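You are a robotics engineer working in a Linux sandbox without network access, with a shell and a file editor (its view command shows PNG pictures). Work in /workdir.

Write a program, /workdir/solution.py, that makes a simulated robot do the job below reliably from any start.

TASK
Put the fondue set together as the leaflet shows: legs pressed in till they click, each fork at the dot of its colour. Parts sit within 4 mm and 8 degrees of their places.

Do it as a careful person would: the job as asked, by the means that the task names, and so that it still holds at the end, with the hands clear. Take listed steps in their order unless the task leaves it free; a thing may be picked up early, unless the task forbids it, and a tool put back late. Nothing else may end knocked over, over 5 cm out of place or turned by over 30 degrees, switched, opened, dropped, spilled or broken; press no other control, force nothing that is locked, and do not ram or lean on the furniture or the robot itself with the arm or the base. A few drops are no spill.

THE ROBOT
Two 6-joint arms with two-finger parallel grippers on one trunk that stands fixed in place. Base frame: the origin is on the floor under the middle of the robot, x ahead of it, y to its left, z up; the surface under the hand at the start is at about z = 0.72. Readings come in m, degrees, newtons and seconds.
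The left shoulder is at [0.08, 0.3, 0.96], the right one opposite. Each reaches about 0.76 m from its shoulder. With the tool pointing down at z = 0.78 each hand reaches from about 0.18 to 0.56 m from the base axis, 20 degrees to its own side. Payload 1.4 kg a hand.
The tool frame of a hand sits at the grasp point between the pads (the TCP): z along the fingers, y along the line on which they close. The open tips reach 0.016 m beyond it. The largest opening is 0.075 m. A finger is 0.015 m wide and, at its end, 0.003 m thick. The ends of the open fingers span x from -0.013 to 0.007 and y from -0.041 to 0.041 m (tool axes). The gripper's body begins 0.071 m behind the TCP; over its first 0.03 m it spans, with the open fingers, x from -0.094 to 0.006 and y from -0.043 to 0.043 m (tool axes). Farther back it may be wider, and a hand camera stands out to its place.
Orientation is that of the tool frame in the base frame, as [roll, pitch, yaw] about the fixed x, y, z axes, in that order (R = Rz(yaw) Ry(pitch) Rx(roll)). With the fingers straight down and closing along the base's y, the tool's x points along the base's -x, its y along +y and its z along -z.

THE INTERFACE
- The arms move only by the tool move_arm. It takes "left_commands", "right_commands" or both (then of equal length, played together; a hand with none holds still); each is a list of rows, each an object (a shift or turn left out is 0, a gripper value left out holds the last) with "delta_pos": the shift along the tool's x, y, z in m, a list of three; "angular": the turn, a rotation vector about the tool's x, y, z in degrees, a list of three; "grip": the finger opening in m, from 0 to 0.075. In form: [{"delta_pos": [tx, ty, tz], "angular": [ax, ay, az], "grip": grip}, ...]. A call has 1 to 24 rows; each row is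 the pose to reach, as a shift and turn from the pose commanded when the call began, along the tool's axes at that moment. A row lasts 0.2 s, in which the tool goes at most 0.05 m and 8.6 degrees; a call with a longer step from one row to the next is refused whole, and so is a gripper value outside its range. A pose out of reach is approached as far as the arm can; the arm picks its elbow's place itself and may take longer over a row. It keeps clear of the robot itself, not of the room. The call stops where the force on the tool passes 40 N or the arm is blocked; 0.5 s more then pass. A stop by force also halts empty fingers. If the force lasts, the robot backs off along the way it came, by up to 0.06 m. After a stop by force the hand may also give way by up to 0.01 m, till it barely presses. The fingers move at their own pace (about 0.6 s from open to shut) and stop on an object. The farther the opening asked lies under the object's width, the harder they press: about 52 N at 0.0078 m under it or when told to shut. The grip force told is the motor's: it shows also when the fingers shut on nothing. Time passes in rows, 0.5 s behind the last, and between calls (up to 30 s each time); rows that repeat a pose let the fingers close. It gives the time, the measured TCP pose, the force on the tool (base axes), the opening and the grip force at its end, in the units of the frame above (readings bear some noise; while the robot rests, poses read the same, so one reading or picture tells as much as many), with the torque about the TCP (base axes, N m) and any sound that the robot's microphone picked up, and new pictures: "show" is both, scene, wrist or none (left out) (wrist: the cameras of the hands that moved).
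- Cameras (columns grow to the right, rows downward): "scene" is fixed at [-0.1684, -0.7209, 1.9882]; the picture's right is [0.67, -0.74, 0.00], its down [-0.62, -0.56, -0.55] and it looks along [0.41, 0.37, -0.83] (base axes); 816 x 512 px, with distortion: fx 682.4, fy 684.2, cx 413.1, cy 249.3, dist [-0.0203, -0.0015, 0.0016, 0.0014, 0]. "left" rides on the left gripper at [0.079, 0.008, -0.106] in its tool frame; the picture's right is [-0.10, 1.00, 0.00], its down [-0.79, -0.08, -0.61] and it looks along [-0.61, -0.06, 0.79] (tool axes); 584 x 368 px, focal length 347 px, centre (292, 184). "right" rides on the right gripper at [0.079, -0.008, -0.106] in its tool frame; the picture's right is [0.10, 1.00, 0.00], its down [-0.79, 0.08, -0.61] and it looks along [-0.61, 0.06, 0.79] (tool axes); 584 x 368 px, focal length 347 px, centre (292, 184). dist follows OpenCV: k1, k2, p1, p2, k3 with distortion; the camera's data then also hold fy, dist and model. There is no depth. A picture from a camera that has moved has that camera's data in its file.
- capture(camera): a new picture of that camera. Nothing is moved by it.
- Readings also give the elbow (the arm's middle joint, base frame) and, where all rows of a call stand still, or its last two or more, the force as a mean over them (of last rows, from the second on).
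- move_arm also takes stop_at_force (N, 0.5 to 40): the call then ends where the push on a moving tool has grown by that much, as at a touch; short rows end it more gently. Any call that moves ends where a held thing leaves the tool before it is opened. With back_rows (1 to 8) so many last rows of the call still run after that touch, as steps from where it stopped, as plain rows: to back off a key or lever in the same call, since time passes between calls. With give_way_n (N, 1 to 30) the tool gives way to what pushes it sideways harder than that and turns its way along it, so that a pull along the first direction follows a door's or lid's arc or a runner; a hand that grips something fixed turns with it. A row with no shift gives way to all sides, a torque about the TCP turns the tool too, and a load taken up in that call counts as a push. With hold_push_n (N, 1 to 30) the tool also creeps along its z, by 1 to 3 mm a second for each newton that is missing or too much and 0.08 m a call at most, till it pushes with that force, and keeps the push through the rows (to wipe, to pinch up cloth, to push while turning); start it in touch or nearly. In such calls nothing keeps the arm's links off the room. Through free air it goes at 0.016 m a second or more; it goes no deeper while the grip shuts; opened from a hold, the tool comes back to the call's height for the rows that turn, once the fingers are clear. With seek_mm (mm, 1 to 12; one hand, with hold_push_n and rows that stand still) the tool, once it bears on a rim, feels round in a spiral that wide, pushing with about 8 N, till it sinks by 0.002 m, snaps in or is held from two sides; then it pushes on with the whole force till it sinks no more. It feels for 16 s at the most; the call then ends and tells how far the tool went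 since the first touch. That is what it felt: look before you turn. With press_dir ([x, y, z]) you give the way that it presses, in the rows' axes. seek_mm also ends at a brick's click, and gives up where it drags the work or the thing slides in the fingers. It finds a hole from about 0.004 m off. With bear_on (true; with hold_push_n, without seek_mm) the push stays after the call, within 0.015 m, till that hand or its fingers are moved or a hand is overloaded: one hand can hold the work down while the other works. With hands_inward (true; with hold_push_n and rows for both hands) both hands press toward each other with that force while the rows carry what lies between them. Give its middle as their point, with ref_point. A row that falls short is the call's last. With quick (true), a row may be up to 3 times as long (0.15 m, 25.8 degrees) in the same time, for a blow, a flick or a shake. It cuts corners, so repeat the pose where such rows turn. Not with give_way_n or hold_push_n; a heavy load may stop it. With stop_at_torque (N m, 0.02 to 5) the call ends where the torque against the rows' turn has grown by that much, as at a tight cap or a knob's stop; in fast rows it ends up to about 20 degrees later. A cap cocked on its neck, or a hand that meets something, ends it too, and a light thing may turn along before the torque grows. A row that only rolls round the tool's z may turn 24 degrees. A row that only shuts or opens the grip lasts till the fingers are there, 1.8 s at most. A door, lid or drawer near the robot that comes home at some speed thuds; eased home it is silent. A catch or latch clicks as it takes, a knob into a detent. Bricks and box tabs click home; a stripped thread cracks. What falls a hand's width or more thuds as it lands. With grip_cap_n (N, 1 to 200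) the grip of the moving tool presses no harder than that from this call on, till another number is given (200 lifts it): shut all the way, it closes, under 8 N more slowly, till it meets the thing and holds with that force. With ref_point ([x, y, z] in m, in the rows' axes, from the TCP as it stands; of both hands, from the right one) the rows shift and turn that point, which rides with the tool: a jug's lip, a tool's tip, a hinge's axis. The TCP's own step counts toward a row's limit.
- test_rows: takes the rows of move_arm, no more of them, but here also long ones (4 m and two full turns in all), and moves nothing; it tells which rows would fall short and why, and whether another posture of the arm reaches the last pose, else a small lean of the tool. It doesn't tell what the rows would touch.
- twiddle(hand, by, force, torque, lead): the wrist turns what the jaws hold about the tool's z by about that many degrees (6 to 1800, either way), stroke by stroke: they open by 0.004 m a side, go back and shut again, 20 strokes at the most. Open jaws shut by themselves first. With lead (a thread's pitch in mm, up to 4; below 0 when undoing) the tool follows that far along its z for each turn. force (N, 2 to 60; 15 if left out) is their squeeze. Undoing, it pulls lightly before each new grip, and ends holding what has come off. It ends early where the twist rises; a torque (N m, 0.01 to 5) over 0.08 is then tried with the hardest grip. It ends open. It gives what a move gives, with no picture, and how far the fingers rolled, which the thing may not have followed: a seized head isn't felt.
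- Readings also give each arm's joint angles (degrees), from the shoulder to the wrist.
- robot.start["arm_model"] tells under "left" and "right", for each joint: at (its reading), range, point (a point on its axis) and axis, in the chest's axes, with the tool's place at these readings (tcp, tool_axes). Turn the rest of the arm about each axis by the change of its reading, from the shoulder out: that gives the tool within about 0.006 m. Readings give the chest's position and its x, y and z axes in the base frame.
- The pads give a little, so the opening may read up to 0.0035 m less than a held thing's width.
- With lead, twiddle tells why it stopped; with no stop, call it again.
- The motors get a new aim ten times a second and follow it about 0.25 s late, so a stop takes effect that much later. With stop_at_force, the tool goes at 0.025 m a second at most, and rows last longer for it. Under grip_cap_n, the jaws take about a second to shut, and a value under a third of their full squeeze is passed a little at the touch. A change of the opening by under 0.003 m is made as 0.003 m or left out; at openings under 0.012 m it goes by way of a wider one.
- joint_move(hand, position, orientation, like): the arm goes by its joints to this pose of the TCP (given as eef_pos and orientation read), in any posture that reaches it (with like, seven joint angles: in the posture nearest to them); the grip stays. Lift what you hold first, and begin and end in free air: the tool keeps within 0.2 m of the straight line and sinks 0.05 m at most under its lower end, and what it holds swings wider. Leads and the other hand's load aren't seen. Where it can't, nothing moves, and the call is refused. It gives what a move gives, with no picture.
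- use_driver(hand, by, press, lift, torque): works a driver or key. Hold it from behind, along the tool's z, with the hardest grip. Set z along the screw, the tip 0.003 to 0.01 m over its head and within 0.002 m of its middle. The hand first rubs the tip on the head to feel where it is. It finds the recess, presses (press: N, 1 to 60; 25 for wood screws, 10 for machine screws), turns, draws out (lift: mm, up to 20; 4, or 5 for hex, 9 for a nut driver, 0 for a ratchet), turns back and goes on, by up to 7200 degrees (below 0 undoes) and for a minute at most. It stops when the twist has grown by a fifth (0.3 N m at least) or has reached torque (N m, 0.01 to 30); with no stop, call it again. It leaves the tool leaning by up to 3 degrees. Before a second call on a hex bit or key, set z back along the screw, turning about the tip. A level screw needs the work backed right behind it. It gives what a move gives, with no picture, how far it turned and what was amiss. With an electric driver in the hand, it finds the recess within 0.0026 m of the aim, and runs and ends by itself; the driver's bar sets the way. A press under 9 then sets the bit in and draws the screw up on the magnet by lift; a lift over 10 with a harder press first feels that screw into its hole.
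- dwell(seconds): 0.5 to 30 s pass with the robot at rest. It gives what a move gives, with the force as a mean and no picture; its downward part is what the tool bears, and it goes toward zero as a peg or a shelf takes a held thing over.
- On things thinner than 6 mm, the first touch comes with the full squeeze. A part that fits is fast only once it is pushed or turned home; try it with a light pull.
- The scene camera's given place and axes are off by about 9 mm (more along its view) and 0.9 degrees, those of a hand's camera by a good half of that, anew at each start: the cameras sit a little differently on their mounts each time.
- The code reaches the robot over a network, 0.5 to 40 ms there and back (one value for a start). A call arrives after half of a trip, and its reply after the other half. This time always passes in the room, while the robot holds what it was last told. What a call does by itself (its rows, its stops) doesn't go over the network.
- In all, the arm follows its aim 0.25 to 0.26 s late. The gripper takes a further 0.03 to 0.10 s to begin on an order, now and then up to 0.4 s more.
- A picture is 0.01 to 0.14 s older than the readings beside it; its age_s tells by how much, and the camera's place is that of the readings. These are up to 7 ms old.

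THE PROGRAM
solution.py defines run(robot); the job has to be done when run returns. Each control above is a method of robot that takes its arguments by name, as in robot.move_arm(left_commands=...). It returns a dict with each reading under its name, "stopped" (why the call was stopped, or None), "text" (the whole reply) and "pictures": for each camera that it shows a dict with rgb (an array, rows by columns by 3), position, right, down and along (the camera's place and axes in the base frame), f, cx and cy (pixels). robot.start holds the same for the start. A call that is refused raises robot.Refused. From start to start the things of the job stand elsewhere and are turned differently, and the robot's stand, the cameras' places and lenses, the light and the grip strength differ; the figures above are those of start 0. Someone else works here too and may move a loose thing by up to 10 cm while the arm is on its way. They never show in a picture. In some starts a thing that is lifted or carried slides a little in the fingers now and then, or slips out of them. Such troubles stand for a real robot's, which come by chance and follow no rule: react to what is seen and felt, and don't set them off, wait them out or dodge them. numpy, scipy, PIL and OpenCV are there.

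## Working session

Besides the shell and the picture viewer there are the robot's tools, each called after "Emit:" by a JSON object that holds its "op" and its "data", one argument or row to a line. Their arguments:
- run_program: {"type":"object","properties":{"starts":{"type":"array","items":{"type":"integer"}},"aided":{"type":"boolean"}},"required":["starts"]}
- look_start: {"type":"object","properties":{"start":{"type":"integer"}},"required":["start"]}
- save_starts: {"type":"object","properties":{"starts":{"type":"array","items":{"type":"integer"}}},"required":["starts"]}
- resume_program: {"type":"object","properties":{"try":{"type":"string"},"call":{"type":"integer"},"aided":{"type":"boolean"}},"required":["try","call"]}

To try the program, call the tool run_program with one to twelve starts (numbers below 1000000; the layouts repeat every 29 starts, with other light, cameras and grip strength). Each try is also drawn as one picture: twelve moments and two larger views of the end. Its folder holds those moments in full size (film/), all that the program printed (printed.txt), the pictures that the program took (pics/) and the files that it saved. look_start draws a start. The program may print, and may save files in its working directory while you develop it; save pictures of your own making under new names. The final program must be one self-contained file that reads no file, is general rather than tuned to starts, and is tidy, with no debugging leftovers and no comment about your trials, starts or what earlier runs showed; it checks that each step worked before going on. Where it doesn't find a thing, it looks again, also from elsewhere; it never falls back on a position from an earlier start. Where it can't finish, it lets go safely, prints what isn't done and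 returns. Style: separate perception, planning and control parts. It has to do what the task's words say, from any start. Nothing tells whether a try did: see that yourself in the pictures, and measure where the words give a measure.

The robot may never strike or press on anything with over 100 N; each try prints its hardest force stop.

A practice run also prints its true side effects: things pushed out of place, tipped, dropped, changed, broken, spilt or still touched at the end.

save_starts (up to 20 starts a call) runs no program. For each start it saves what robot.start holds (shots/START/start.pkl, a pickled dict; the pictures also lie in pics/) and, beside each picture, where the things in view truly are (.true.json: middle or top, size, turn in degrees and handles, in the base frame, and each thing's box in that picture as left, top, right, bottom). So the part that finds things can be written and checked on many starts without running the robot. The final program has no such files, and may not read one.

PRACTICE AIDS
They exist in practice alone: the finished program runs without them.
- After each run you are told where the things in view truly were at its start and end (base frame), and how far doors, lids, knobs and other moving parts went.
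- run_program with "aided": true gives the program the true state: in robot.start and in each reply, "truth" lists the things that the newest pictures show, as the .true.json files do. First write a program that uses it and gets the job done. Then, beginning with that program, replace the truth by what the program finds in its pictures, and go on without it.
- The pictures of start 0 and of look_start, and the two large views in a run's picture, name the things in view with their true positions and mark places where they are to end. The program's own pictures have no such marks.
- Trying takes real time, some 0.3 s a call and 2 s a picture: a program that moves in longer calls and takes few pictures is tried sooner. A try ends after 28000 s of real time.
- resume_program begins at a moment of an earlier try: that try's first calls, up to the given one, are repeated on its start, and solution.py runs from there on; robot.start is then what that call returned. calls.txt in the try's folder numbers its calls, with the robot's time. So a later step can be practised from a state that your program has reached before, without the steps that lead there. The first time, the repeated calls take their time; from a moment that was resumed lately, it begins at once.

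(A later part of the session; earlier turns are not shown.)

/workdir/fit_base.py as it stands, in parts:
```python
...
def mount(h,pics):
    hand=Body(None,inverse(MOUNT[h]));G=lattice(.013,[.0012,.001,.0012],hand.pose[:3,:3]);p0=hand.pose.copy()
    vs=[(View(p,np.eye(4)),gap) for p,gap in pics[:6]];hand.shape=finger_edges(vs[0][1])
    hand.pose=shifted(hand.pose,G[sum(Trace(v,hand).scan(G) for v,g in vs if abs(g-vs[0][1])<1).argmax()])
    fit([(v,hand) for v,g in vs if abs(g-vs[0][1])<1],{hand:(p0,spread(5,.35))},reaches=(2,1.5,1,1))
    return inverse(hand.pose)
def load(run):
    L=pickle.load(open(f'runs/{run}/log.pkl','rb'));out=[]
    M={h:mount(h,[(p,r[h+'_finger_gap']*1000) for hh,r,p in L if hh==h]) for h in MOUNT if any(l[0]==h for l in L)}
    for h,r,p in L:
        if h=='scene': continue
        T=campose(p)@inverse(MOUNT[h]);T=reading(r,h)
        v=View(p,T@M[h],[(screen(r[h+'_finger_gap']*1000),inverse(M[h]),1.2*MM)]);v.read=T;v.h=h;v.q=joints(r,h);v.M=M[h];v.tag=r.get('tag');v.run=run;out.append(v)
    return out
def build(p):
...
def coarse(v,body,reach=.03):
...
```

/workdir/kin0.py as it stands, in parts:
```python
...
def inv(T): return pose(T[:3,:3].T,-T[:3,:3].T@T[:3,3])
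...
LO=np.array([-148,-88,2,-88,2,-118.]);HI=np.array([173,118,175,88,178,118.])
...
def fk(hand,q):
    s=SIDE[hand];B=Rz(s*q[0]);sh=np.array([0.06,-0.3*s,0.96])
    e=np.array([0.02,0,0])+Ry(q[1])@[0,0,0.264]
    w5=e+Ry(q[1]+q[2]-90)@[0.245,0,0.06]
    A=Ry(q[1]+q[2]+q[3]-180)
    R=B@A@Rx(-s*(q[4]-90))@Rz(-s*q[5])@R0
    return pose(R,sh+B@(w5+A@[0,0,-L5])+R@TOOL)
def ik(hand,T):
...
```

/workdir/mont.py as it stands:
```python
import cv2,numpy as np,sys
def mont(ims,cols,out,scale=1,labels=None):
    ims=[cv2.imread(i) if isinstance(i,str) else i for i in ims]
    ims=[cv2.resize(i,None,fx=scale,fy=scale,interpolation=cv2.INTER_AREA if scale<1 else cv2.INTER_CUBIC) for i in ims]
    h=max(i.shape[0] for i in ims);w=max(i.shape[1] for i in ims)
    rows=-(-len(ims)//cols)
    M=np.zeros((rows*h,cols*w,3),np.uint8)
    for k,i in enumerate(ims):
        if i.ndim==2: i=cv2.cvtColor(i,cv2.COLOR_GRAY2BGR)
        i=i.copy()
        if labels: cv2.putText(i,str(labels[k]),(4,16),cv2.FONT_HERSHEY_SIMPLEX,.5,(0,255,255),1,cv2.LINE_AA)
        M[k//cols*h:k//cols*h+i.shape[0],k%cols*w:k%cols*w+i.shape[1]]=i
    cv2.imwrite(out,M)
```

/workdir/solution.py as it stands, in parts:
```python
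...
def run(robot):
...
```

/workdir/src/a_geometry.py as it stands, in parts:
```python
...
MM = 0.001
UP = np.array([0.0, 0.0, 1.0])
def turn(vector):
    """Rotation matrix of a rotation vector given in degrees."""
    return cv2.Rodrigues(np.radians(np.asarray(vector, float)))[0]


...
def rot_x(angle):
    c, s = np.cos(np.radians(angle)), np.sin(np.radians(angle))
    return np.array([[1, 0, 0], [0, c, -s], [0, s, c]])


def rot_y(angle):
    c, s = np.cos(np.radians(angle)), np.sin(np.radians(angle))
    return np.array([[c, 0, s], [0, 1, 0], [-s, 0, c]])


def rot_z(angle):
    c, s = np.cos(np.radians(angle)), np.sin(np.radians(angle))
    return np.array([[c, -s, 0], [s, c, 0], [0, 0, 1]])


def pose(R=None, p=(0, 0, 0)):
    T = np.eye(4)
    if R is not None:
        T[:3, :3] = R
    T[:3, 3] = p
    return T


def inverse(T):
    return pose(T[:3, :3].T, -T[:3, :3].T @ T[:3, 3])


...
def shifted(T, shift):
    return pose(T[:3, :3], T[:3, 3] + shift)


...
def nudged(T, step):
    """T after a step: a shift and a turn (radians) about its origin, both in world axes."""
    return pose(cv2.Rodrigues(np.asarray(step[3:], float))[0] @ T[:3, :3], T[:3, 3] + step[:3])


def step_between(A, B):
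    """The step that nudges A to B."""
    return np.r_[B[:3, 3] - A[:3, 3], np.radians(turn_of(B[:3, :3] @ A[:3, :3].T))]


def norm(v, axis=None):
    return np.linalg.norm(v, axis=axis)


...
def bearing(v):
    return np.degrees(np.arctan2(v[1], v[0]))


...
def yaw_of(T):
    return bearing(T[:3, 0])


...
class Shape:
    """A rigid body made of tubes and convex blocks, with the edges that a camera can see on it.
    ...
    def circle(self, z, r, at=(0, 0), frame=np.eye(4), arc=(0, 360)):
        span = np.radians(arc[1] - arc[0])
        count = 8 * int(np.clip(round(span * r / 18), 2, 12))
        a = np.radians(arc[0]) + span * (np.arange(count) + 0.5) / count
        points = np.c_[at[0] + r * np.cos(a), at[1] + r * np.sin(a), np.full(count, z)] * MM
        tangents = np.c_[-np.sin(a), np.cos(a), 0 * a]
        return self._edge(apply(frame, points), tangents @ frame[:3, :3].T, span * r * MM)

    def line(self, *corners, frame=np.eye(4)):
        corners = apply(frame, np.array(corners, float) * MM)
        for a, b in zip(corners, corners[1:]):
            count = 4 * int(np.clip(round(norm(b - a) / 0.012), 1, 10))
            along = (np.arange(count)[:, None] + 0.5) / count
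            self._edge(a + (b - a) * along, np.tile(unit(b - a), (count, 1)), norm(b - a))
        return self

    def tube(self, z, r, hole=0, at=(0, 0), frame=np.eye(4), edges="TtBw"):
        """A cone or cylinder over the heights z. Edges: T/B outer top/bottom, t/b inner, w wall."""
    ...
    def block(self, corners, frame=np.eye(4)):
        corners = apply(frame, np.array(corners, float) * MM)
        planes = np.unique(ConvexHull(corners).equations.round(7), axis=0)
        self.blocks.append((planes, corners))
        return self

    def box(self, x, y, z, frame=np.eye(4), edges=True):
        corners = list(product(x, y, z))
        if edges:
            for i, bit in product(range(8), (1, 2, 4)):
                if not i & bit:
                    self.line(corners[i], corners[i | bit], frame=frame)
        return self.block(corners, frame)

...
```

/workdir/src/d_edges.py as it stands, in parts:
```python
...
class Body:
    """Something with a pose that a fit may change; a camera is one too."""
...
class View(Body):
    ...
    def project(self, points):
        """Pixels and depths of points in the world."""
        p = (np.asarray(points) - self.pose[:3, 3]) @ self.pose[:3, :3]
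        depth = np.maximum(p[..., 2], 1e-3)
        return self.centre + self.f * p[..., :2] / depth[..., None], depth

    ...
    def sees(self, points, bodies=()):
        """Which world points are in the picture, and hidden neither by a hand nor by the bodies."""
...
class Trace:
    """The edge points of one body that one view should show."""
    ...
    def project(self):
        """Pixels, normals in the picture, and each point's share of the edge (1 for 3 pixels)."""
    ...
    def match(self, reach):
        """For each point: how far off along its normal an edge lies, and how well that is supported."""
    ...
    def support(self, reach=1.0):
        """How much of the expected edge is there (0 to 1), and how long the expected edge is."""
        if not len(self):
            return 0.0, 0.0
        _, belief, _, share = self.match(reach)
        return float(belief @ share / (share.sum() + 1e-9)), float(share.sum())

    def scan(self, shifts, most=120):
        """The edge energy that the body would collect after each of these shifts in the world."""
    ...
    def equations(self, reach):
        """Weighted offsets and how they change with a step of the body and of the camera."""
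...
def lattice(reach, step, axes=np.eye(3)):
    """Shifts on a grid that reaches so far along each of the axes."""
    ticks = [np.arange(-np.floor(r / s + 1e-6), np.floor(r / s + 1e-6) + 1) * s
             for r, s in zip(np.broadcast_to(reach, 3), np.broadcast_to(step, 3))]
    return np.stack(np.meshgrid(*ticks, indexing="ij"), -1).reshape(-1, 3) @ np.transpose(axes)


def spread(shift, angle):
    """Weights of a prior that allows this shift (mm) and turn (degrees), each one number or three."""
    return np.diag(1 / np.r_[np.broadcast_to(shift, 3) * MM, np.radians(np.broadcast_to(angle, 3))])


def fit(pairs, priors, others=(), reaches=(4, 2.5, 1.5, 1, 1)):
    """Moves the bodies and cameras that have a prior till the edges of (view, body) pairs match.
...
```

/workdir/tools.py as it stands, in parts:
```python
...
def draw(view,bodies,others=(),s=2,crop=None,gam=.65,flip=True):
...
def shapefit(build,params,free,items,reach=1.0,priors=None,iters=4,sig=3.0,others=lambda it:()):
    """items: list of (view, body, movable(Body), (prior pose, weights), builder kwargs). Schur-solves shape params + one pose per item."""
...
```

View /workdir/v/a.png

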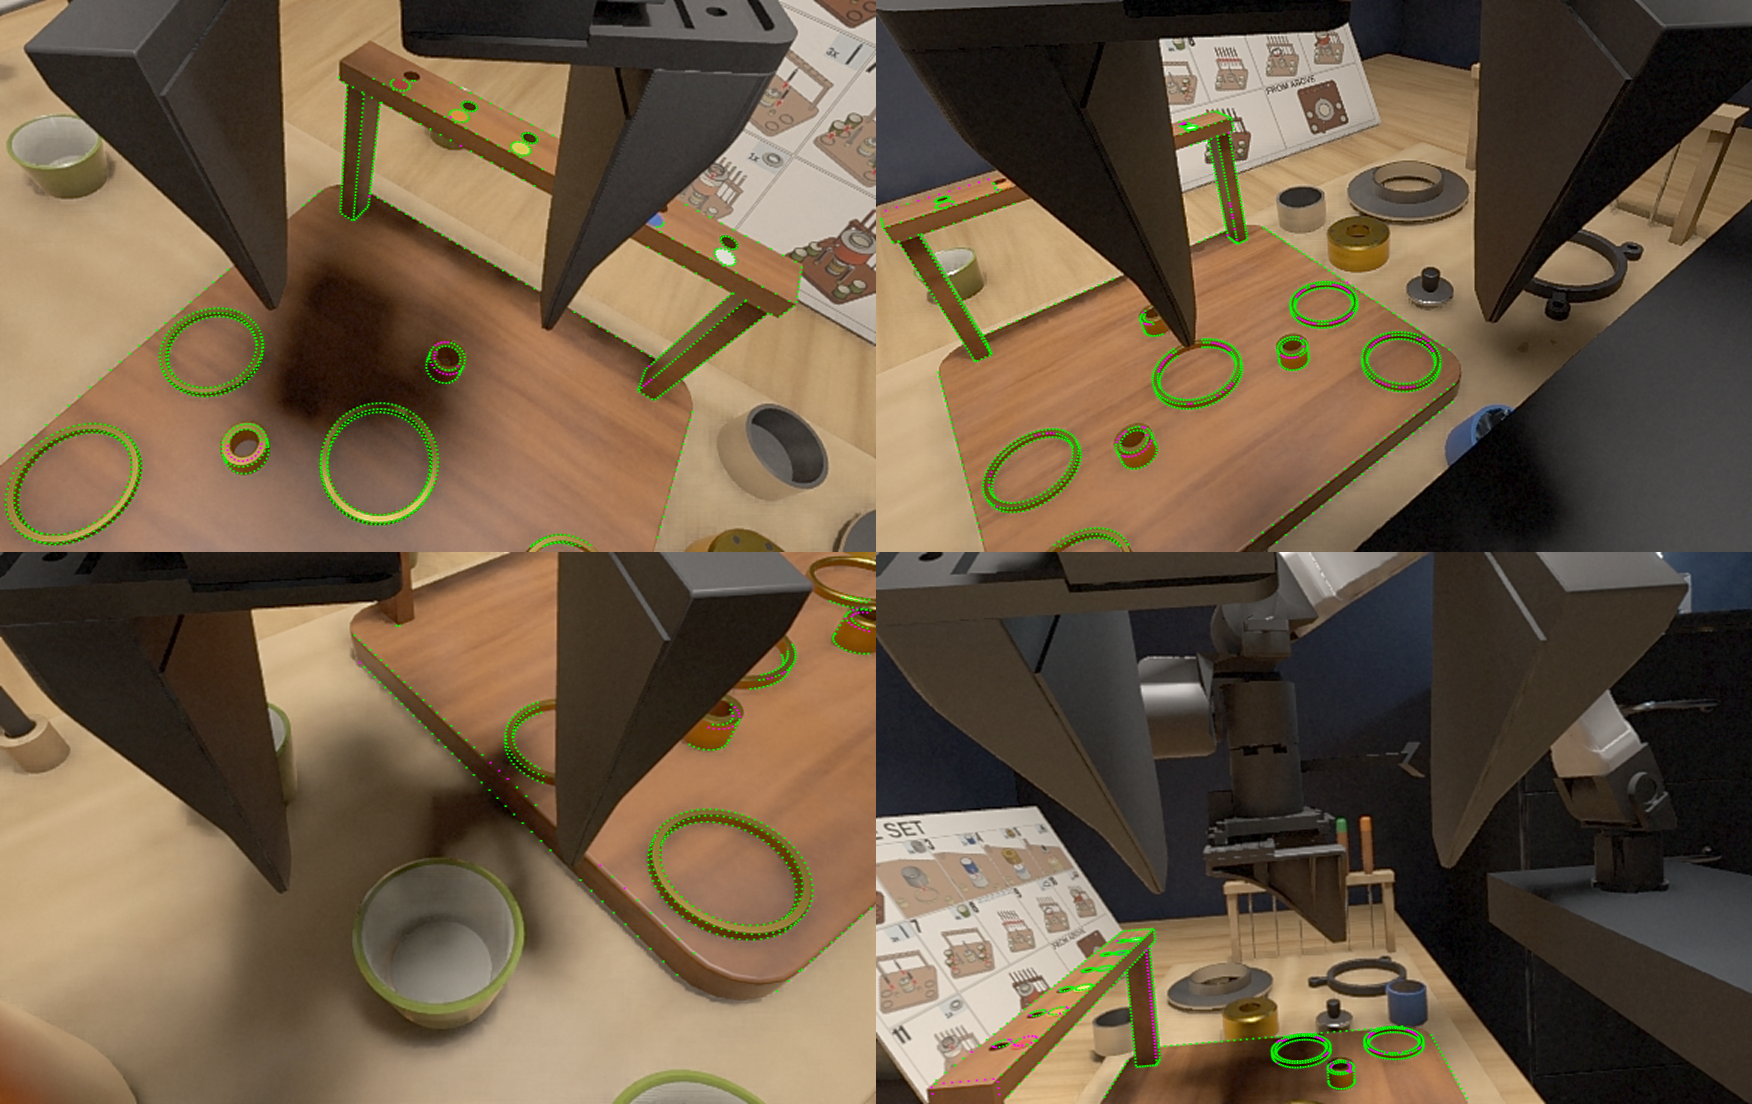

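```bash
cd /workdir; cat > fit_base2.py <<'E'
from fit_base import *
P,items=pickle.load(open('base_fit.pkl','rb'))
items=[it for it in items if Trace(it[0],it[1]).support()[0]>.7]
P.update(hb=18.3,sh=13.1,sri=6.5,sro=10.3,pitch=36,X=142.5,Y=147.5,uy=113)
for reach in (2.5,1.5,1,1,.8): s=shapefit(build,P,[k for k in P if k not in('c','rz1','Y')],items,reach,iters=3);print(s) if reach<=1 else 0
sup=np.array([Trace(it[0],it[1]).support()[0] for it in items]);print(sup.mean())
for it in items: it[0]._slopes=None
pickle.dump((P,items),open('base_fit2.pkl','wb'))
for v,b,_,_,_ in items[::3]:
    T=v.pose@inverse(v.M);d=step_between(v.read,T)
    print(v.run[-2:],v.h[0],v.q.round(),d[:3]*1000,np.degrees(d[3:]),np.degrees(d[3:])@T[:3,:3],round(Trace(v,b).support()[1]))
E
time python3 fit_base2.py
```

```text
hb=17.60(0.04) X=142.54(0.03) ch=5.27(0.04) cro=30.79(0.02) cri=27.49(0.02) cx=-17.50(0.03) ux0=-19.51(0.03) ux1=-104.90(0.03) uy=113.40(0.02) uh=4.14(0.02) uro=26.78(0.01) uri=23.64(0.01) sh=15.20(0.03) sro=10.62(0.02) sri=6.48(0.03) sr=68.34(0.02) rx0=106.45(0.07) rx1=134.66(0.08) ry=125.53(0.05) rz0=128.49(0.04) px0=111.67(0.05) px1=130.05(0.07) py0=111.81(0.03) py1=123.22(0.03) pitch=36.21(0.02) hr=4.04(0.04) hx=123.66(0.08) dr=5.02(0.03) dx=112.29(0.09) dz=0.25(0.05)
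hb=17.59(0.04) X=142.55(0.03) ch=5.28(0.04) cro=30.79(0.02) cri=27.50(0.02) cx=-17.50(0.03) ux0=-19.51(0.03) ux1=-104.90(0.03) uy=113.41(0.02) uh=4.18(0.02) uro=26.77(0.01) uri=23.65(0.01) sh=15.21(0.03) sro=10.62(0.02) sri=6.48(0.03) sr=68.34(0.02) rx0=106.47(0.07) rx1=134.68(0.08) ry=125.54(0.05) rz0=128.49(0.04) px0=111.69(0.05) px1=130.07(0.07) py0=111.82(0.03) py1=123.23(0.03) pitch=36.21(0.02) hr=4.04(0.04) hx=123.67(0.08) dr=5.02(0.03) dx=112.30(0.09) dz=0.25(0.05)
hb=17.60(0.03) X=142.56(0.03) ch=5.27(0.03) cro=30.80(0.02) cri=27.50(0.02) cx=-17.49(0.03) ux0=-19.51(0.03) ux1=-104.91(0.03) uy=113.44(0.02) uh=4.18(0.02) uro=26.78(0.01) uri=23.65(0.01) sh=15.21(0.03) sro=10.61(0.01) sri=6.48(0.02) sr=68.35(0.02) rx0=106.50(0.06) rx1=134.71(0.07) ry=125.57(0.04) rz0=128.51(0.03) px0=111.76(0.05) px1=130.10(0.06) py0=111.84(0.03) py1=123.27(0.03) pitch=36.22(0.02) hr=4.04(0.03) hx=123.73(0.08) dr=4.98(0.03) dx=112.32(0.09) dz=0.27(0.05)
0.8233744746341486
t0 r [16. 36. 58. 85. 76. -2.] [-0.93 -3.36  2.17] [-0.02  1.29 -1.29] [-0.34  0.87  1.56] 772
t0 r [ 16.  14.  85.  82.  81. -38.] [-1.02 -3.39  0.84] [ 0.09  0.99 -1.41] [-0.73  0.32  1.54] 1152
t0 r [ 42. -37. 144.  40.  99.  -5.] [-1.24 -4.53 -4.87] [-0.22  1.27 -0.41] [-0.45  1.16  0.54] 1114
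t0 r [ 67.  27.  87.  66. 128.  69.] [ 1.13 -5.86 -4.55] [-1.02  0.55 -1.13] [1.45 0.69 0.19] 913
t0 r [ 59.  27.  72.  88. 109.  42.] [-0.01 -3.5  -2.17] [-0.79  0.4  -1.44] [0.81 1.03 1.07] 1247
t0 l [56. 52. 31. 84. 87. 27.] [-4.99 -1.93 -1.21] [-0.03 -0.42  2.38] [-0.61 -0.73 -2.23] 1001
t0 l [ 39.  10. 102.  49.  91. -44.] [-3.72  2.03  0.97] [-0.55 -0.61  2.81] [-1.15  0.05 -2.69] 1238
t0 l [ 48.  17.  87.  65.  87. -19.] [-4.    1.36 -0.42] [-0.22 -0.7   2.34] [-1.04 -0.44 -2.18] 1183
t0 l [ 55.  49.  51.  86.  96. -17.] [-3.37 -1.41 -1.81] [-0.33 -1.44  2.44] [-0.97 -0.56 -2.63] 1285
t0 l [ 49.  24.  85.  52.  81. -36.] [-3.68  1.69 -0.53] [-0.07 -0.04  2.05] [-0.77  0.09 -1.9 ] 968
t0 l [ 45.  27.  79.  51.  85. -30.] [-3.54  2.51 -0.29] [-0.09  0.09  2.74] [-0.94  0.29 -2.56] 1041
29 r [ 37.  32.  78.  71. 101.  11.] [-1.37 -3.4  -0.65] [-0.34  0.96 -0.7 ] [-0.1   1.12  0.51] 1406
29 r [ 20. -13. 123.  49.  92.  22.] [-3.44 -3.24 -2.33] [ 0.37  0.95 -0.58] [-0.08  0.9   0.75] 1158
29 r [ 55.  38.  61.  87. 106.  -0.] [ 0.18 -4.01 -1.43] [-0.57  0.44 -0.84] [-0.11  0.92  0.6 ] 954
29 r [ 45.  40.  63.  88. 100.   1.] [ 0.69 -3.63  0.31] [-0.37  0.44 -1.03] [-0.22  0.74  0.89] 1203
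29 r [ 57.  26.  71.  87. 108.  39.] [-0.46 -3.94 -1.51] [-0.78  0.26 -1.  ] [0.77 0.76 0.71] 1242
29 l [56. 51. 32. 84. 87. 27.] [-4.71 -1.55 -0.69] [-0.25 -0.4   1.84] [-0.32 -0.74 -1.72] 965
29 l [ 39.  11. 101.  49.  91. -44.] [-2.95  2.82  1.86] [-0.41 -0.41  2.01] [-0.79  0.02 -1.94] 1145
29 l [ 48.  18.  86.  65.  87. -19.] [-3.35  1.72  0.13] [-0.25 -0.49  1.91] [-0.75 -0.39 -1.79] 1077
29 l [ 55.  49.  49.  87.  96. -17.] [-2.8  -1.18 -0.95] [-0.44 -1.22  1.88] [-0.78 -0.64 -2.05] 1247
29 l [ 49.  24.  85.  52.  81. -36.] [-4.14  1.46  0.14] [0.06 0.03 1.69] [-0.59  0.2  -1.57] 950
29 l [ 45.  27.  80.  51.  85. -30.] [-2.83  2.54  0.87] [-0.17 -0.04  2.09] [-0.79  0.08 -1.94] 988
17 r [28. 45. 77. 58. 90. -1.] [ 3.71 -5.44  1.24] [-3.19  0.11  5.03] [ 2.71  1.68 -5.03] 970
17 r [ 19.  28. 106.  46.  90.   9.] [ 1.72 -4.33  0.8 ] [-2.86  0.6   5.34] [ 2.71  1.12 -5.33] 966
17 r [-1. 44. 89. 56. 91. -0.] [ 1.78 -0.6   1.88] [-1.65  1.24  5.59] [ 2.54  1.14 -5.26] 516
17 r [-1. 50. 73. 56. 90. -1.] [0.18 0.27 0.96] [-2.15  1.22  5.19] [ 2.11  1.15 -5.22] 251
17 r [-20.  30.  96.  63.  94. -18.] [-0.03  1.1   2.6 ] [-0.64  1.77  5.36] [ 1.53  1.7  -5.2 ] 357
17 r [17. 24. 92. 29. 92.  2.] [-0.57 -4.12 -3.87] [-5.15  0.54  2.87] [ 2.32  1.82 -5.13] 556
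17 l [  2. -32. 160.  13.  91.   2.] [1.85 2.85 5.09] [ 0.01 -0.1   1.7 ] [-1.09 -0.1  -1.3 ] 241
17 l [ 34.   8. 148. -14.  92.   3.] [-2.33  3.68  0.86] [-0.08 -0.45  2.29] [-1.52 -0.43 -1.72] 1054
17 l [47. 32. 91. 38. 96. 16.] [-1.39  1.56 -1.62] [ 0.4  -1.23  2.16] [-1.65 -0.87 -1.7 ] 1322
17 r [15. 26. 95. 58. 90. 15.] [-0.12 -4.13  0.65] [-2.69  0.43  5.22] [ 2.66  0.42 -5.23] 1003
17 l [ 16.  13.  97.  51.  43. -65.] [-1.77  3.59 -1.79] [1.56 0.69 1.81] [-0.94  1.56 -1.69] 628
17 r [ 24.  21. 103.  56.  90. -65.] [ 6.61 -3.21  2.7 ] [-3.36  0.49  4.96] [-0.44  3.33 -4.99] 1117
real	1m2.081s
user	1m1.138s
sys	0m1.056s
```

```bash
cd /workdir; cat > fit_base3.py <<'E'
from fit_base import *
from kin0 import ik,fk
P,items=pickle.load(open('base_fit2.pkl','rb'))
S=build(P)
groups={}
for v,b,_,pr,_ in items: b.shape=S;groups.setdefault((v.run,v.h),[]).append((v,b))
for key,g in groups.items():
    H=np.zeros((5,5));bb=np.zeros(5);rs=[]
    for v,b in g:
        t=Trace(v,b);off,Jb,Jc=t.equations(1.0);o,bel,n,sh=t.match(1.0);w=np.sqrt(sh*bel)/1.3
        px=t.project()[0];d=(px-v.centre);r2=(d**2).sum(1)/347**2
        Jp=np.c_[(n*d).sum(1)/347,n[:,0],n[:,1],(n*d).sum(1)*r2,n[:,1]*d[:,1]/347]*w[:,None]
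        A=np.linalg.inv(Jc.T@Jc+1e-3*np.eye(6));B=Jc.T@Jp;H+=Jp.T@Jp-B.T@A@B;bb+=Jp.T@off-B.T@A@Jc.T@off;rs.append(np.sqrt((off**2).sum()/(w**2).sum()));v._slopes=None
    print(key,'df,dcx,dcy,k1,dfy',(np.linalg.solve(H,bb)*[1,1,1,100,1]),np.sqrt(np.diag(np.linalg.inv(H)))*[1,1,1,100,1],'rms',np.mean(rs).round(2))
import kin0
kin0.LO[:]=-999;kin0.HI[:]=999
for key,g in groups.items():
    D=[];Q=[]
    for v,b in g:
        if Trace(v,b).support()[1]<700: continue
        T=v.pose@inverse(v.M);a=ik(v.h,T);c=ik(v.h,v.read)
        if a is None or c is None: continue
        D.append(a-c);Q.append(c);v._slopes=None
    D=np.array(D);print(key,len(D),'mean',D.mean(0),'std',D.std(0))
    if key==('005_start0','left') or key==('006_start17','right'):
        for q,d in list(zip(Q,D))[:14]: print('   ',q.round(),d)
E
time python3 fit_base3.py
```

```text
('005_start0', 'right') df,dcx,dcy,k1,dfy [ 0.17 -0.25  0.19  0.   -0.11] [0.49 0.19 0.39 0.11 0.14] rms 0.36
('005_start0', 'left') df,dcx,dcy,k1,dfy [ 0.23 -0.58  0.62  0.07  0.05] [0.34 0.17 0.29 0.1  0.13] rms 0.36
('005_start29', 'right') df,dcx,dcy,k1,dfy [-0.08 -0.28 -0.06 -0.02 -0.11] [0.45 0.18 0.34 0.1  0.13] rms 0.4
('005_start29', 'left') df,dcx,dcy,k1,dfy [-0.12 -0.62  0.53  0.04  0.15] [0.38 0.18 0.33 0.11 0.14] rms 0.42
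('006_start17', 'right') df,dcx,dcy,k1,dfy [-0.28  0.15  0.3  -0.15 -0.47] [0.48 0.23 0.39 0.09 0.21] rms 0.44
('006_start17', 'left') df,dcx,dcy,k1,dfy [ 0.18 -0.39  0.54  0.07 -0.09] [0.47 0.28 0.46 0.13 0.24] rms 0.42
('005_start0', 'right') 14 mean [-0.78  0.39 -0.07  0.86 -0.42  0.44] std [0.36 0.21 0.56 0.36 0.37 0.43]
('005_start0', 'left') 18 mean [ 0.49 -1.14  1.77 -1.1   0.89  2.87] std [0.25 0.4  0.77 0.49 0.12 0.29]
    [43. 16. 85. 62. 82. 24.] [ 0.36 -1.33  1.69 -0.85  0.75  2.52]
    [56. 51. 31. 84. 87. 27.] [ 0.75 -2.39  4.72 -2.72  1.06  2.98]
    [ 73.  29.  75.  65. 102.  37.] [ 0.88 -0.65  1.64 -1.07  0.81  3.17]
    [ 61.  -4. 120.  42. 102.  35.] [ 0.77 -0.93  1.22 -0.58  0.87  3.14]
    [ 39.  10. 102.  49.  91. -44.] [ 0.3  -1.25  1.39 -0.87  0.98  2.96]
    [44. 16. 99. 43. 80.  4.] [ 0.13 -1.32  1.77 -1.09  0.96  2.26]
    [ 41.  -9. 119.  51.  83. -37.] [ 0.45 -1.58  1.65 -1.05  0.84  3.15]
    [ 48.  17.  87.  65.  87. -19.] [ 0.48 -1.42  1.96 -1.3   0.96  2.68]
    [59.  9. 87. 71. 95.  7.] [ 0.95 -1.08  1.48 -0.84  0.99  3.21]
    [ 60.  10. 106.  41.  90.   0.] [ 0.39 -1.12  1.59 -0.89  1.01  2.76]
    [ 55.  48.  51.  86.  96. -17.] [ 0.49 -1.23  2.46 -1.97  0.74  3.03]
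    [ 54.  26.  81.  67. 101. -39.] [ 0.55 -0.62  1.07 -0.85  0.8   2.99]
    [ 31.  26.  82.  59.  74. -66.] [-0.03 -1.02  1.46 -1.1   1.05  2.65]
    [ 49.  24.  85.  51.  81. -36.] [ 0.36 -0.99  1.56 -0.99  0.81  2.3 ]
('005_start29', 'right') 15 mean [-0.73  0.1   0.17  0.67 -0.36  0.1 ] std [0.33 0.3  0.56 0.28 0.37 0.4 ]
('005_start29', 'left') 18 mean [ 0.43 -1.26  1.78 -1.04  0.67  2.19] std [0.28 0.37 0.8  0.56 0.1  0.22]
('006_start17', 'right') 10 mean [ 0.9   1.29 -1.72  1.93  2.77 -4.28] std [0.2  0.27 0.67 0.6  0.18 0.16]
    [28. 31. 79. 70. 90. -1.] [ 0.79  1.48 -2.03  2.03  2.84 -4.18]
    [28. 45. 77. 58. 90. -1.] [ 0.69  1.6  -2.75  2.68  2.8  -4.3 ]
    [ 29.  29. 104.  34.  97.  28.] [ 0.7   1.19 -1.59  2.09  2.81 -4.44]
    [ 28.  33.  97.  41.  85. -31.] [ 0.77  1.48 -2.45  2.85  3.01 -4.61]
    [ 19.  28. 106.  46.  90.   9.] [ 1.07  1.29 -1.94  2.1   2.55 -4.23]
    [15. 26. 95. 58. 90. 15.] [ 1.09  0.83 -1.24  1.45  2.49 -4.12]
    [15. 26. 96. 58. 90. 15.] [ 1.02  1.05 -1.41  1.58  2.51 -4.19]
    [ 23.  -5. 143.   0. 107.  17.] [ 0.97  1.28 -0.5   0.77  2.78 -4.42]
    [ 24.  21. 103.  56.  90. -65.] [ 0.67  1.7  -2.34  2.35  2.9  -4.27]
    [ 16.  10. 116.  36.  81. -27.] [ 1.27  0.98 -0.97  1.44  3.03 -4.03]
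('006_start17', 'left') 6 mean [ 0.5  -0.81  1.42 -0.93  2.    2.2 ] std [0.14 0.16 0.23 0.29 0.16 0.16]
real	0m4.445s
user	0m3.953s
sys	0m0.683s
```

```bash
cd /workdir; cat > fit_kin.py <<'E'
from fit_base import *
from kin0 import ik,fk
import kin0
kin0.LO[:]=-999;kin0.HI[:]=999
P,items=pickle.load(open('base_fit2.pkl','rb'))
S=build(P);rows=[]
for v,b,_,pr,_ in items:
    b.shape=S;t=Trace(v,b)
    if t.support()[1]<700: continue
    v._slopes=None;T=v.pose@inverse(v.M);q=ik(v.h,v.read)
    if q is None: continue
    J=np.array([step_between(fk(v.h,q),fk(v.h,q+.01*e))/.01 for e in np.eye(6)]).T
    rows.append((v.run,v.h,q,J,v.read,step_between(v.read,T)))
pickle.dump(rows,open('kinrows.pkl','wb'))
E
python3 fit_kin.py; cat > fit_kin2.py <<'E'
from tools import *
rows=pickle.load(open('kinrows.pkl','rb'))
sc=np.r_[[1000]*3,[57.3]*3];W=np.array([1,1,1,4,4,4])
def skew(p): return np.array([[0,-p[2],p[1]],[p[2],0,-p[0]],[-p[1],p[0],0]])
def feats(r,mode):
    run,h,q,J,T,d=r;F=[J*2]
    if 't' in mode: F.append(np.vstack([np.eye(3)*.002,np.zeros((3,3))]))
    if 'r' in mode: F.append(np.vstack([-skew(T[:3,3]-[.06,.3*(1 if h=='left' else -1),.96]),np.eye(3)])*.005)
    if 'm' in mode: F.append(np.block([[T[:3,:3]*.001,np.zeros((3,3))],[np.zeros((3,3)),T[:3,:3]*.005]]))
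    if 'g' in mode:
        F.append(J*(J[2]*57.3/.3)*.5)   # sag: lever of the tool's weight
    if 'l' in mode: F.append(J*(q-[30,20,90,60,90,0])/60*.5)
    return np.hstack(F)*sc[:,None]
for mode in ('','t','tr','trm','trg','trl','trmgl'):
    R=[]
    for key in sorted({r[:2] for r in rows}):
        g=[r for r in rows if r[:2]==key]
        if len(g)<10: continue
        for i in range(len(g)):
            A=np.vstack([feats(r,mode)*W[:,None] for j,r in enumerate(g) if j!=i]);y=np.concatenate([r[5]*sc*W for j,r in enumerate(g) if j!=i])
            th=np.linalg.solve(A.T@A+np.eye(A.shape[1]),A.T@y);e=g[i][5]*sc-feats(g[i],mode)@th
            R.append(np.r_[e,e[3:]@g[i][4][:3,:3]])
        if mode=='trg': print(key,th)
    print(mode,np.std(R,0),np.abs(R).max(0))
E
python3 fit_kin2.py
```

```text
 [1.59 1.31 1.64 0.23 0.2  0.21 0.23 0.21 0.21] [3.82 3.7  4.68 0.6  0.5  0.5  0.55 0.56 0.44]
t [1.15 1.05 1.18 0.24 0.18 0.21 0.21 0.22 0.21] [2.47 2.43 3.52 0.7  0.46 0.47 0.62 0.54 0.4 ]
tr [1.06 1.14 0.72 0.19 0.16 0.17 0.15 0.2  0.17] [2.37 2.65 2.2  0.45 0.4  0.38 0.35 0.51 0.37]
trm [0.92 0.98 0.63 0.18 0.17 0.17 0.15 0.19 0.17] [2.59 2.35 2.28 0.39 0.38 0.41 0.33 0.47 0.37]
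('005_start0', 'left') [ 0.05 -0.19  0.04 -0.43  0.14  1.32 -1.81  1.66  0.1   1.51 -1.3  -0.01  0.   -0.37 -0.48 -0.93 -0.53 -0.26]
('005_start0', 'right') [-0.22  0.15 -0.04  0.31 -0.4   0.4   1.2  -0.87  0.49 -0.83 -1.82 -0.03  0.   -0.3  -1.19 -0.42 -0.06  0.02]
('005_start29', 'left') [ 0.09 -0.21  0.02 -0.42  0.08  1.04 -1.66  1.97  0.34  1.41 -0.98 -0.01  0.   -0.35 -0.52 -1.02 -0.44 -0.1 ]
('005_start29', 'right') [-0.19  0.11  0.03  0.2  -0.4   0.23  1.1  -1.07  0.51 -0.62 -2.43 -0.03  0.   -0.39 -1.21 -0.55 -0.01  0.09]
('006_start17', 'right') [ 0.36  0.19 -0.29  0.78  1.23 -2.21  2.43  1.3   0.08 -0.41 -0.98  0.05  0.   -0.05 -1.06 -0.58  0.65  0.  ]
trg [1.   0.98 0.61 0.19 0.14 0.17 0.16 0.18 0.17] [2.28 2.22 2.07 0.44 0.33 0.39 0.34 0.49 0.38]
trl [0.88 0.81 0.59 0.19 0.15 0.18 0.15 0.19 0.17] [2.55 2.19 2.05 0.45 0.48 0.47 0.35 0.5  0.43]
trmgl [0.85 0.78 0.57 0.16 0.15 0.17 0.15 0.17 0.17] [2.23 2.   2.07 0.36 0.52 0.5  0.31 0.51 0.45]
```

```bash
cd /workdir
cat > src/b_arm.py <<'E'
from a_geometry import *

# =============================================================================
# The robot: kinematics, the shape of a hand, and the errors of its readings
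# =============================================================================

SIDES = ("left", "right")
SIGN = {"left": -1, "right": 1}
SHOULDER = {"left": np.array([0.06, 0.3, 0.96]), "right": np.array([0.06, -0.3, 0.96])}
JOINT_LOW = np.array([-148, -88, 2, -88, 2, -118.0])
JOINT_HIGH = np.array([173, 118, 175, 88, 178, 118.0])
SHOULDER_OUT, UPPER_ARM, FOREARM, WRIST = 0.02, 0.264, np.array([0.245, 0, 0.06]), 0.0739
WRIST_TO_TCP = np.array([0.0437, 0, 0.1664])
FINGERS_DOWN = np.diag([-1.0, 1.0, -1.0])
OPEN = 0.075
CAMERA_MOUNT = {"left": pose(turn([-28.47, -31.38, 91.60]), [0.0794, 0.0081, -0.106]),
                "right": pose(turn([-30.58, -27.78, 81.25]), [0.0790, -0.0078, -0.106])}


def other(side):
    return "left" if side == "right" else "right"


def attitude(azimuth, tilt, roll=0.0):
    """Fingers leaning out by tilt toward the azimuth; without roll they close level."""
    return rot_z(azimuth) @ rot_y(-tilt) @ rot_z(roll) @ FINGERS_DOWN


def forward(side, q):
    """The tool's pose, and the places of shoulder, elbow and the two wrist joints."""
    s = SIGN[side]
    swing, pitch = rot_z(s * q[0]), rot_y(q[1] + q[2] + q[3] - 180)
    links = [[SHOULDER_OUT, 0, 0], rot_y(q[1])[:, 2] * UPPER_ARM,
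             rot_y(q[1] + q[2] - 90) @ FOREARM, -WRIST * pitch[:, 2]]
    places = SHOULDER[side] + np.cumsum(links, 0) @ swing.T
    R = swing @ pitch @ rot_x(-s * (q[4] - 90)) @ rot_z(-s * q[5]) @ FINGERS_DOWN
    return pose(R, places[-1] + R @ WRIST_TO_TCP), places


def solve(side, T, spare=0.0):
    """Joint angles for a tool pose that keep so many degrees from their ends, or None."""
    s, R = SIGN[side], T[:3, :3]
    w = T[:3, 3] - R @ WRIST_TO_TCP - SHOULDER[side]
    swing = bearing(w)
    M = rot_z(-swing) @ R @ FINGERS_DOWN
    pitch = np.arctan2(M[0, 2], M[2, 2])
    r, z = np.hypot(w[0], w[1]) - SHOULDER_OUT + WRIST * np.sin(pitch), w[2] + WRIST * np.cos(pitch)
    fore = np.hypot(FOREARM[0], FOREARM[2])
    cosine = (r * r + z * z - UPPER_ARM ** 2 - fore ** 2) / (2 * UPPER_ARM * fore)
    if abs(cosine) > np.cos(np.radians(3 * max(spare, 0))):
        return None
    bend = np.arccos(cosine)
    lift = np.arctan2(r, z) - np.arctan2(fore * np.sin(bend), UPPER_ARM + fore * cosine)
    elbow = bend + np.arctan2(FOREARM[2], FOREARM[0])
    q = np.degrees([np.radians(s * swing), lift, elbow, pitch + np.pi - lift - elbow,
                    np.pi / 2 + s * np.arcsin(np.clip(M[1, 2], -1, 1)), -s * np.arctan2(M[1, 0], M[1, 1])])
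    return q if np.all(q >= JOINT_LOW + spare) and np.all(q <= JOINT_HIGH - spare) else None


def finger_outline(gap):
    """The edges of the fingers that the hand's own camera sees."""
    shape = Shape()
    for s in (1, -1):
        def at(*corners):
            return [(x, s * (gap / MM / 2 + y), z) for x, y, z in corners]
        shape.line(*at((5.5, 0, 15.4), (-5, 0, 15.5), (-17.3, 0, 1.8), (-43.3, 0, -38.4)))
        shape.line(*at((5.5, 0, 15.4), (5.5, 2.6, 15.4), (7, 6.5, -13.2), (8.7, 21.8, -54.2)))
        shape.block(at((3.5, 0, 14), (-5, 0, 14), (-17, 0, 1), (-43, 0, -39), (3, 0, -57), (3, 2, 5), (3, 15, -57)))
    return shape.box((-90, 7), (-70, 70), (-80, -65), edges=False)


def hand_solid(gap, whole=False):
    """What a hand hides: its fingers and their slide, and with whole also its motor and camera."""
    shape, half = Shape(), gap / MM / 2
    for s in (1, -1):
        def at(*corners):
            return [(x, s * (half + y), z) for x, y, z in corners]
        waist = [(7, 6.5, -13.2), (7, 0, -13.2), (-27, 0, -13.2)]
        shape.block(at((5.5, 0, 15.6), (-5, 0, 15.6), (5.5, 2.6, 15.6), (-17.3, 0, 1.8), *waist))
        shape.block(at((8.7, 22, -54.2), (9, 24, -66), (9, 0, -66), (-62, 0, -66), (-62, 15, -66), *waist))
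    width = max(half + 26, 45)
    shape.box((-94, 10), (-width, width), (-100, -64), edges=False)
    if whole:
        shape.tube((-260, -100), 42, at=(-46, 0), edges="").box((0, 105), (-25, 25), (-135, -92), edges=False)
    return shape


class Calibration:
    """Learns, from pictures of a known body, where one hand truly is for each reading."""

    SCATTER = np.r_[[1.0 * MM] * 3, np.radians([0.2] * 3)]     # what the model cannot explain

    def __init__(self, side):
        self.side = side
        self.mount = CAMERA_MOUNT[side]
        self.weights = np.zeros(self.basis(forward(side, [0, 0, 90, 60, 90, 0])[0]).shape[1])
        self.sightings = []

    def basis(self, T):
        """Pose errors from joint offsets, sag, gearing, the arm's footing and the camera's seat."""
        q = solve(self.side, T, -40)
        for pull in (0.02, 0.05, 0.1, 0.2):
            if q is None:
                q = solve(self.side, shifted(T, (SHOULDER[self.side] - T[:3, 3]) * pull), -40)
        if q is None:
            q = np.array([0, 20, 90, 60, 90, 0.0])
        s, R = SIGN[self.side], T[:3, :3]
        places = forward(self.side, q)[1]
        swing = rot_z(s * q[0])
        axes = np.array([s * UP, swing[:, 1], swing[:, 1], swing[:, 1],
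                         -s * swing @ rot_y(q[1] + q[2] + q[3] - 180)[:, 0], s * R[:, 2]])
        origins = [SHOULDER[self.side], *places, places[-1]]
        joints = np.radians(np.vstack([np.cross(axes, T[:3, 3] - origins).T, axes.T]))
        lever = np.cross(np.eye(3), T[:3, 3] - SHOULDER[self.side]).T
        nothing = np.zeros((3, 3))
        return np.hstack([joints * [1, 1, 1, 2, 2.5, 3.5], joints * joints[2] * 95,
                          joints * (q - [30, 20, 90, 60, 90, 0]) / 150,
                          np.block([[np.eye(3) * 2.5 * MM, lever * 0.006], [nothing, np.eye(3) * 0.006]]),
                          np.block([[R * 0.8 * MM, nothing], [nothing, R * 0.004]])])

    def truth(self, reading):
        return nudged(reading, self.basis(reading) @ self.weights)

    def reading(self, truth):
        T = truth
        for _ in range(3):
            T = nudged(truth, -self.basis(T) @ self.weights)
        return T

    def note(self, reading, camera, covariance):
        """Records that the camera was found at this pose, so surely, at this reading."""
        truth = camera @ inverse(self.mount)
        carry = np.eye(6)
        carry[:3, 3:] = np.cross(np.eye(3), truth[:3, 3] - camera[:3, 3]).T
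        doubt = 3 * carry @ covariance @ carry.T + np.diag(self.SCATTER ** 2)
        white = np.linalg.inv(np.linalg.cholesky(doubt))
        self.sightings.append((white @ self.basis(reading), white @ step_between(reading, truth)))

    def learn(self):
        """Fits the error model to the sightings, trusting the odd ones less."""
        trust = np.ones(len(self.sightings))
        for _ in range(4 if self.sightings else 0):
            H = np.eye(len(self.weights)) + sum(w * A.T @ A for w, (A, _) in zip(trust, self.sightings))
            self.weights = np.linalg.solve(H, sum(w * A.T @ y for w, (A, y) in zip(trust, self.sightings)))
            trust = np.array([1 / (1 + (norm(A @ self.weights - y) / 4) ** 4) for A, y in self.sightings])
E
cat > fit_parts.py <<'E'
from tools import *
import fit_base
from b_arm import *
PB=pickle.load(open('base_fit2.pkl','rb'))[0]
def calibrated(run,xy):
    V=fit_base.load(run);b=Body(fit_base.build(PB),pose(p=[*xy,.729]));C={h:Calibration(h) for h in SIDES}
    for v in V:
        C[v.h].mount=v.M;T0=v.pose.copy();s=fit_base.coarse(v,b)
        if s and s[0]>.72 and s[1]>400:
            cov=fit([(v,b)],{v:(T0,spread(10,4))},reaches=(1,1))[v];C[v.h].note(v.read,v.pose,cov)
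        v._slopes=None
    for c in C.values(): c.learn()
    for v in V:
        v.pose=C[v.h].truth(v.read)@v.M;T0=v.pose.copy()
        if len(Trace(v,b))>30: fit([(v,b)],{v:(T0,spread(1,.25))},reaches=(2,1.5,1))
        v._slopes=None
    return V,b
if __name__=='__main__':
    V,b=calibrated('006_start17',(.435,-.11));pickle.dump((V,b),open('v17.pkl','wb'))
E
python3 fit_parts.py; cat > fit_parts2.py <<'E'
from fit_parts import *
V,base=pickle.load(open('v17.pkl','rb'))
def burner(p): return Shape().tube((0,30),p['r'],p['h'],edges='TtBw').tube((0,p['f']),p['h'],edges='T')
def tin(p): return Shape().tube((0,p['z']),p['r'],edges='TBw').circle(p['z2'],p['h'])
def cover(p): return Shape().tube((0,p['z']),p['r'],26.5,edges='TBw').tube((p['f'],p['z2']),p['r2'],p['h'],edges='Ttb')
def snuffer(p): return Shape().tube((0,p['z0']),10,edges='').tube((p['z0'],p['z1']),p['r'],edges='TBw').tube((p['z1'],p['z2']),p['k'],edges='TBw')
def cup(p): return Shape().tube((0,p['z']),(p['r0'],p['r1']),(p['h0'],p['h1']),edges='TtBw').tube((0,p['f']),p['fr'],edges='T')
def guard(p): return Shape().tube((0,p['z0']),p['s'],55,edges='B').tube((p['z0'],p['z1']),p['r'],55,edges='TB').tube((p['z1'],p['z2']),(p['r'],p['c']),(55,p['h']),edges='').tube((p['z2'],p['z']),p['c'],p['h'],edges='TtBw').circle(p['z3'],p['h'])
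def ring(p):
    S=Shape().tube((0,p['z']),p['r'],p['h'],edges='TtBbw')
    for a in (0,120,240):
        F=pose(rot_z(a));S.tube((p['e0'],p['e1']),p['er'],p['eh'],(p['ex'],0),F,edges='TtBw').box((p['r']-1,p['ex']-p['er']+1),(-p['w'],p['w']),(p['a0'],p['a1']),F,edges=False)
        for s in (1,-1): S.line((52,s*p['w'],p['a1']),(59,s*p['w'],p['a1']),frame=F)
    return S
def pot(p):
    F=pose(rot_y(90-p['a']),[.066,0,p['hz']*MM])
    return Shape().tube((p['z0'],p['z']),(p['r0'],p['r']),(p['h0'],p['h']),edges='TtBw').tube((0,p['f']),p['fr'],edges='T').tube((0,p['l0']),p['sr'],frame=F,edges='w').tube((p['l0'],p['l1']),(p['g0'],p['g1']),frame=F,edges='TBw')
def leg(p): return Shape().tube((0,p['hz']),p['hr'],p['hh'],edges='TtBw').tube((0,p['z']),p['r'],edges='Tw').tube((p['z'],p['z2']),p['k'],edges='Tw')
def rack(p):
    S=Shape().box((-p['L'],p['L']),(-p['w'],p['w']),(p['z0'],p['z1']))
    for s in (1,-1): S.box(sorted((s*p['p0'],s*p['p1'])),(-p['pw'],p['pw']),(0,p['z0']))
    for k in range(6):
        at=((k-2.5)*36,0);S.tube((p['z1'],p['f1']),(p['g0'],p['g1']),0,at,edges='TBw').tube((p['f1'],p['f2']),p['g2'],0,at,edges='Tw').tube((30,p['z0']),p['s'],0,at,edges='w')
    return S
jobs=dict(burner=(burner,dict(r=26,h=22.5,f=3),[(.608,-.306,0)]),tin=(tin,dict(r=21.5,z=35.5,z2=35.6,h=19),[(.3,-.31,0)]),
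 cover=(cover,dict(r=30,z=25.7,z2=27,r2=29,h=12,f=24),[(.47,-.31,0)]),snuffer=(snuffer,dict(z0=5,z1=8.5,z2=26.3,r=20,k=7),[(.38,-.31,0)]),
 cup=(cup,dict(z=34.5,r0=21.5,r1=26,h0=19,h1=23.5,f=4,fr=19),[(.365,.105,0),(.492,.129,0),(.272,.091,0)]),
 guard=(guard,dict(z0=6,z1=8,z2=15,z3=13,z=25,s=60,r=68,c=36,h=33.5),[(.52,-.43,0)]),
 ring=(ring,dict(z=13.5,r=50,h=43,e0=0,e1=10.5,er=9,eh=4.5,ex=68.3,w=4,a0=0,a1=10),[(.35,-.425,0)]),
 pot=(pot,dict(z0=7,z=75.5,r0=65,r=66,h0=62,h=63,f=10,fr=61,a=8,hz=60,l0=15,l1=83,sr=4,g0=9,g1=9),[(.403-.042*np.cos(np.radians(37)),.296-.042*np.sin(np.radians(37)),37)]),
 leg=(leg,dict(hz=17,hr=11.5,hh=7,z=85,z2=95,r=5.5,k=3),[(.57,.26+.045*k,0) for k in range(3)]),
 rack=(rack,dict(L=120,w=12,z0=111,z1=121,p0=108,p1=120,pw=9,f1=187,f2=205,g0=5.8,g1=7,g2=7,s=1.6),[(.395,-.537,0)]))
ims=[]
for name in sys.argv[1:]:
    f,P,places=jobs[name];S=f(P);items=[];bodies=[]
    for x,y,a in places:
        b=Body(S,pose(rot_z(a),[x,y,.729]));bodies.append(b);T0=b.pose.copy()
        vs=[v for v in V if v.tag not in('hand',) and norm(v.pose[:3,3]-b.pose[:3,3])<(.42 if name in('pot','rack','guard','leg') else .3) and len(Trace(v,b,[base]))>.3*len(S.points)]
        G=lattice([.02,.02,0],.001);b.pose=shifted(b.pose,G[sum(Trace(v,b,[base]).scan(G) for v in vs).argmax()])
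        for v in vs: v._energy=None
        items+=[(v,b,v,(v.pose.copy(),spread(.8,.2)),{}) for v in vs]
    for reach in (4,3,2,1.5,1,1):
        for b in bodies: b.shape=f(P);fit([(it[0],b) for it in items if it[1] is b],{b:(pose(b.pose[:3,:3],[*b.pose[:2,3],.729]),spread([9,9,.1],[.05,.05,9] if name!='leg' else [2,2,9]))},[base],(reach,))
        s=shapefit(f,P,list(P),items,reach,iters=3,others=lambda v:[base])
    print(name,len(items),s,[(b.pose[:3,3]*1000,round(yaw_of(b.pose),1)) for b in bodies])
    items.sort(key=lambda it:-Trace(it[0],it[1]).support()[1]);its=[items[0],items[1],min(items[:7],key=lambda it:it[0].pose[2,3])]
    for it in its: ims.append(draw(it[0],[it[1]],[base],s=3 if name not in('pot','rack','guard','ring') else 2,crop=(520,370)))
    for v in V: v._slopes=None
mont(ims,3,'v/a.png')
E
python3 fit_parts2.py burner tin cover snuffer cup
```

```text
burner 3 r=25.92(0.09) h=22.26(0.10) f=4.92(0.33) [(array([ 608.97, -306.35,  728.98]), np.float64(0.3))]
tin 6 r=21.35(0.06) z=34.73(0.30) z2=35.42(0.29) h=18.89(0.06) [(array([ 300.03, -310.22,  729.  ]), np.float64(0.2))]
cover 10 r=29.45(0.07) z=24.47(0.11) z2=24.94(0.14) r2=29.72(0.07) h=11.55(0.05) f=26.73(0.14) [(array([ 469.99, -310.41,  728.95]), np.float64(-4.6))]
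snuffer 11 z0=7.05(0.52) z1=7.05(0.53) z2=24.90(0.49) r=19.59(0.05) k=7.28(0.05) [(array([ 380.33, -310.3 ,  729.01]), np.float64(0.1))]
cup 5 z=34.38(0.23) r0=20.48(0.14) r1=26.83(0.06) h0=19.00(3.00) h1=24.02(0.06) f=4.61(0.36) fr=17.88(0.18) [(array([364.21, 106.29, 728.97]), np.float64(-2.0)), (array([492.41, 129.96, 729.  ]), np.float64(0.0)), (array([271.02,  93.01, 728.98]), np.float64(0.3))]
```

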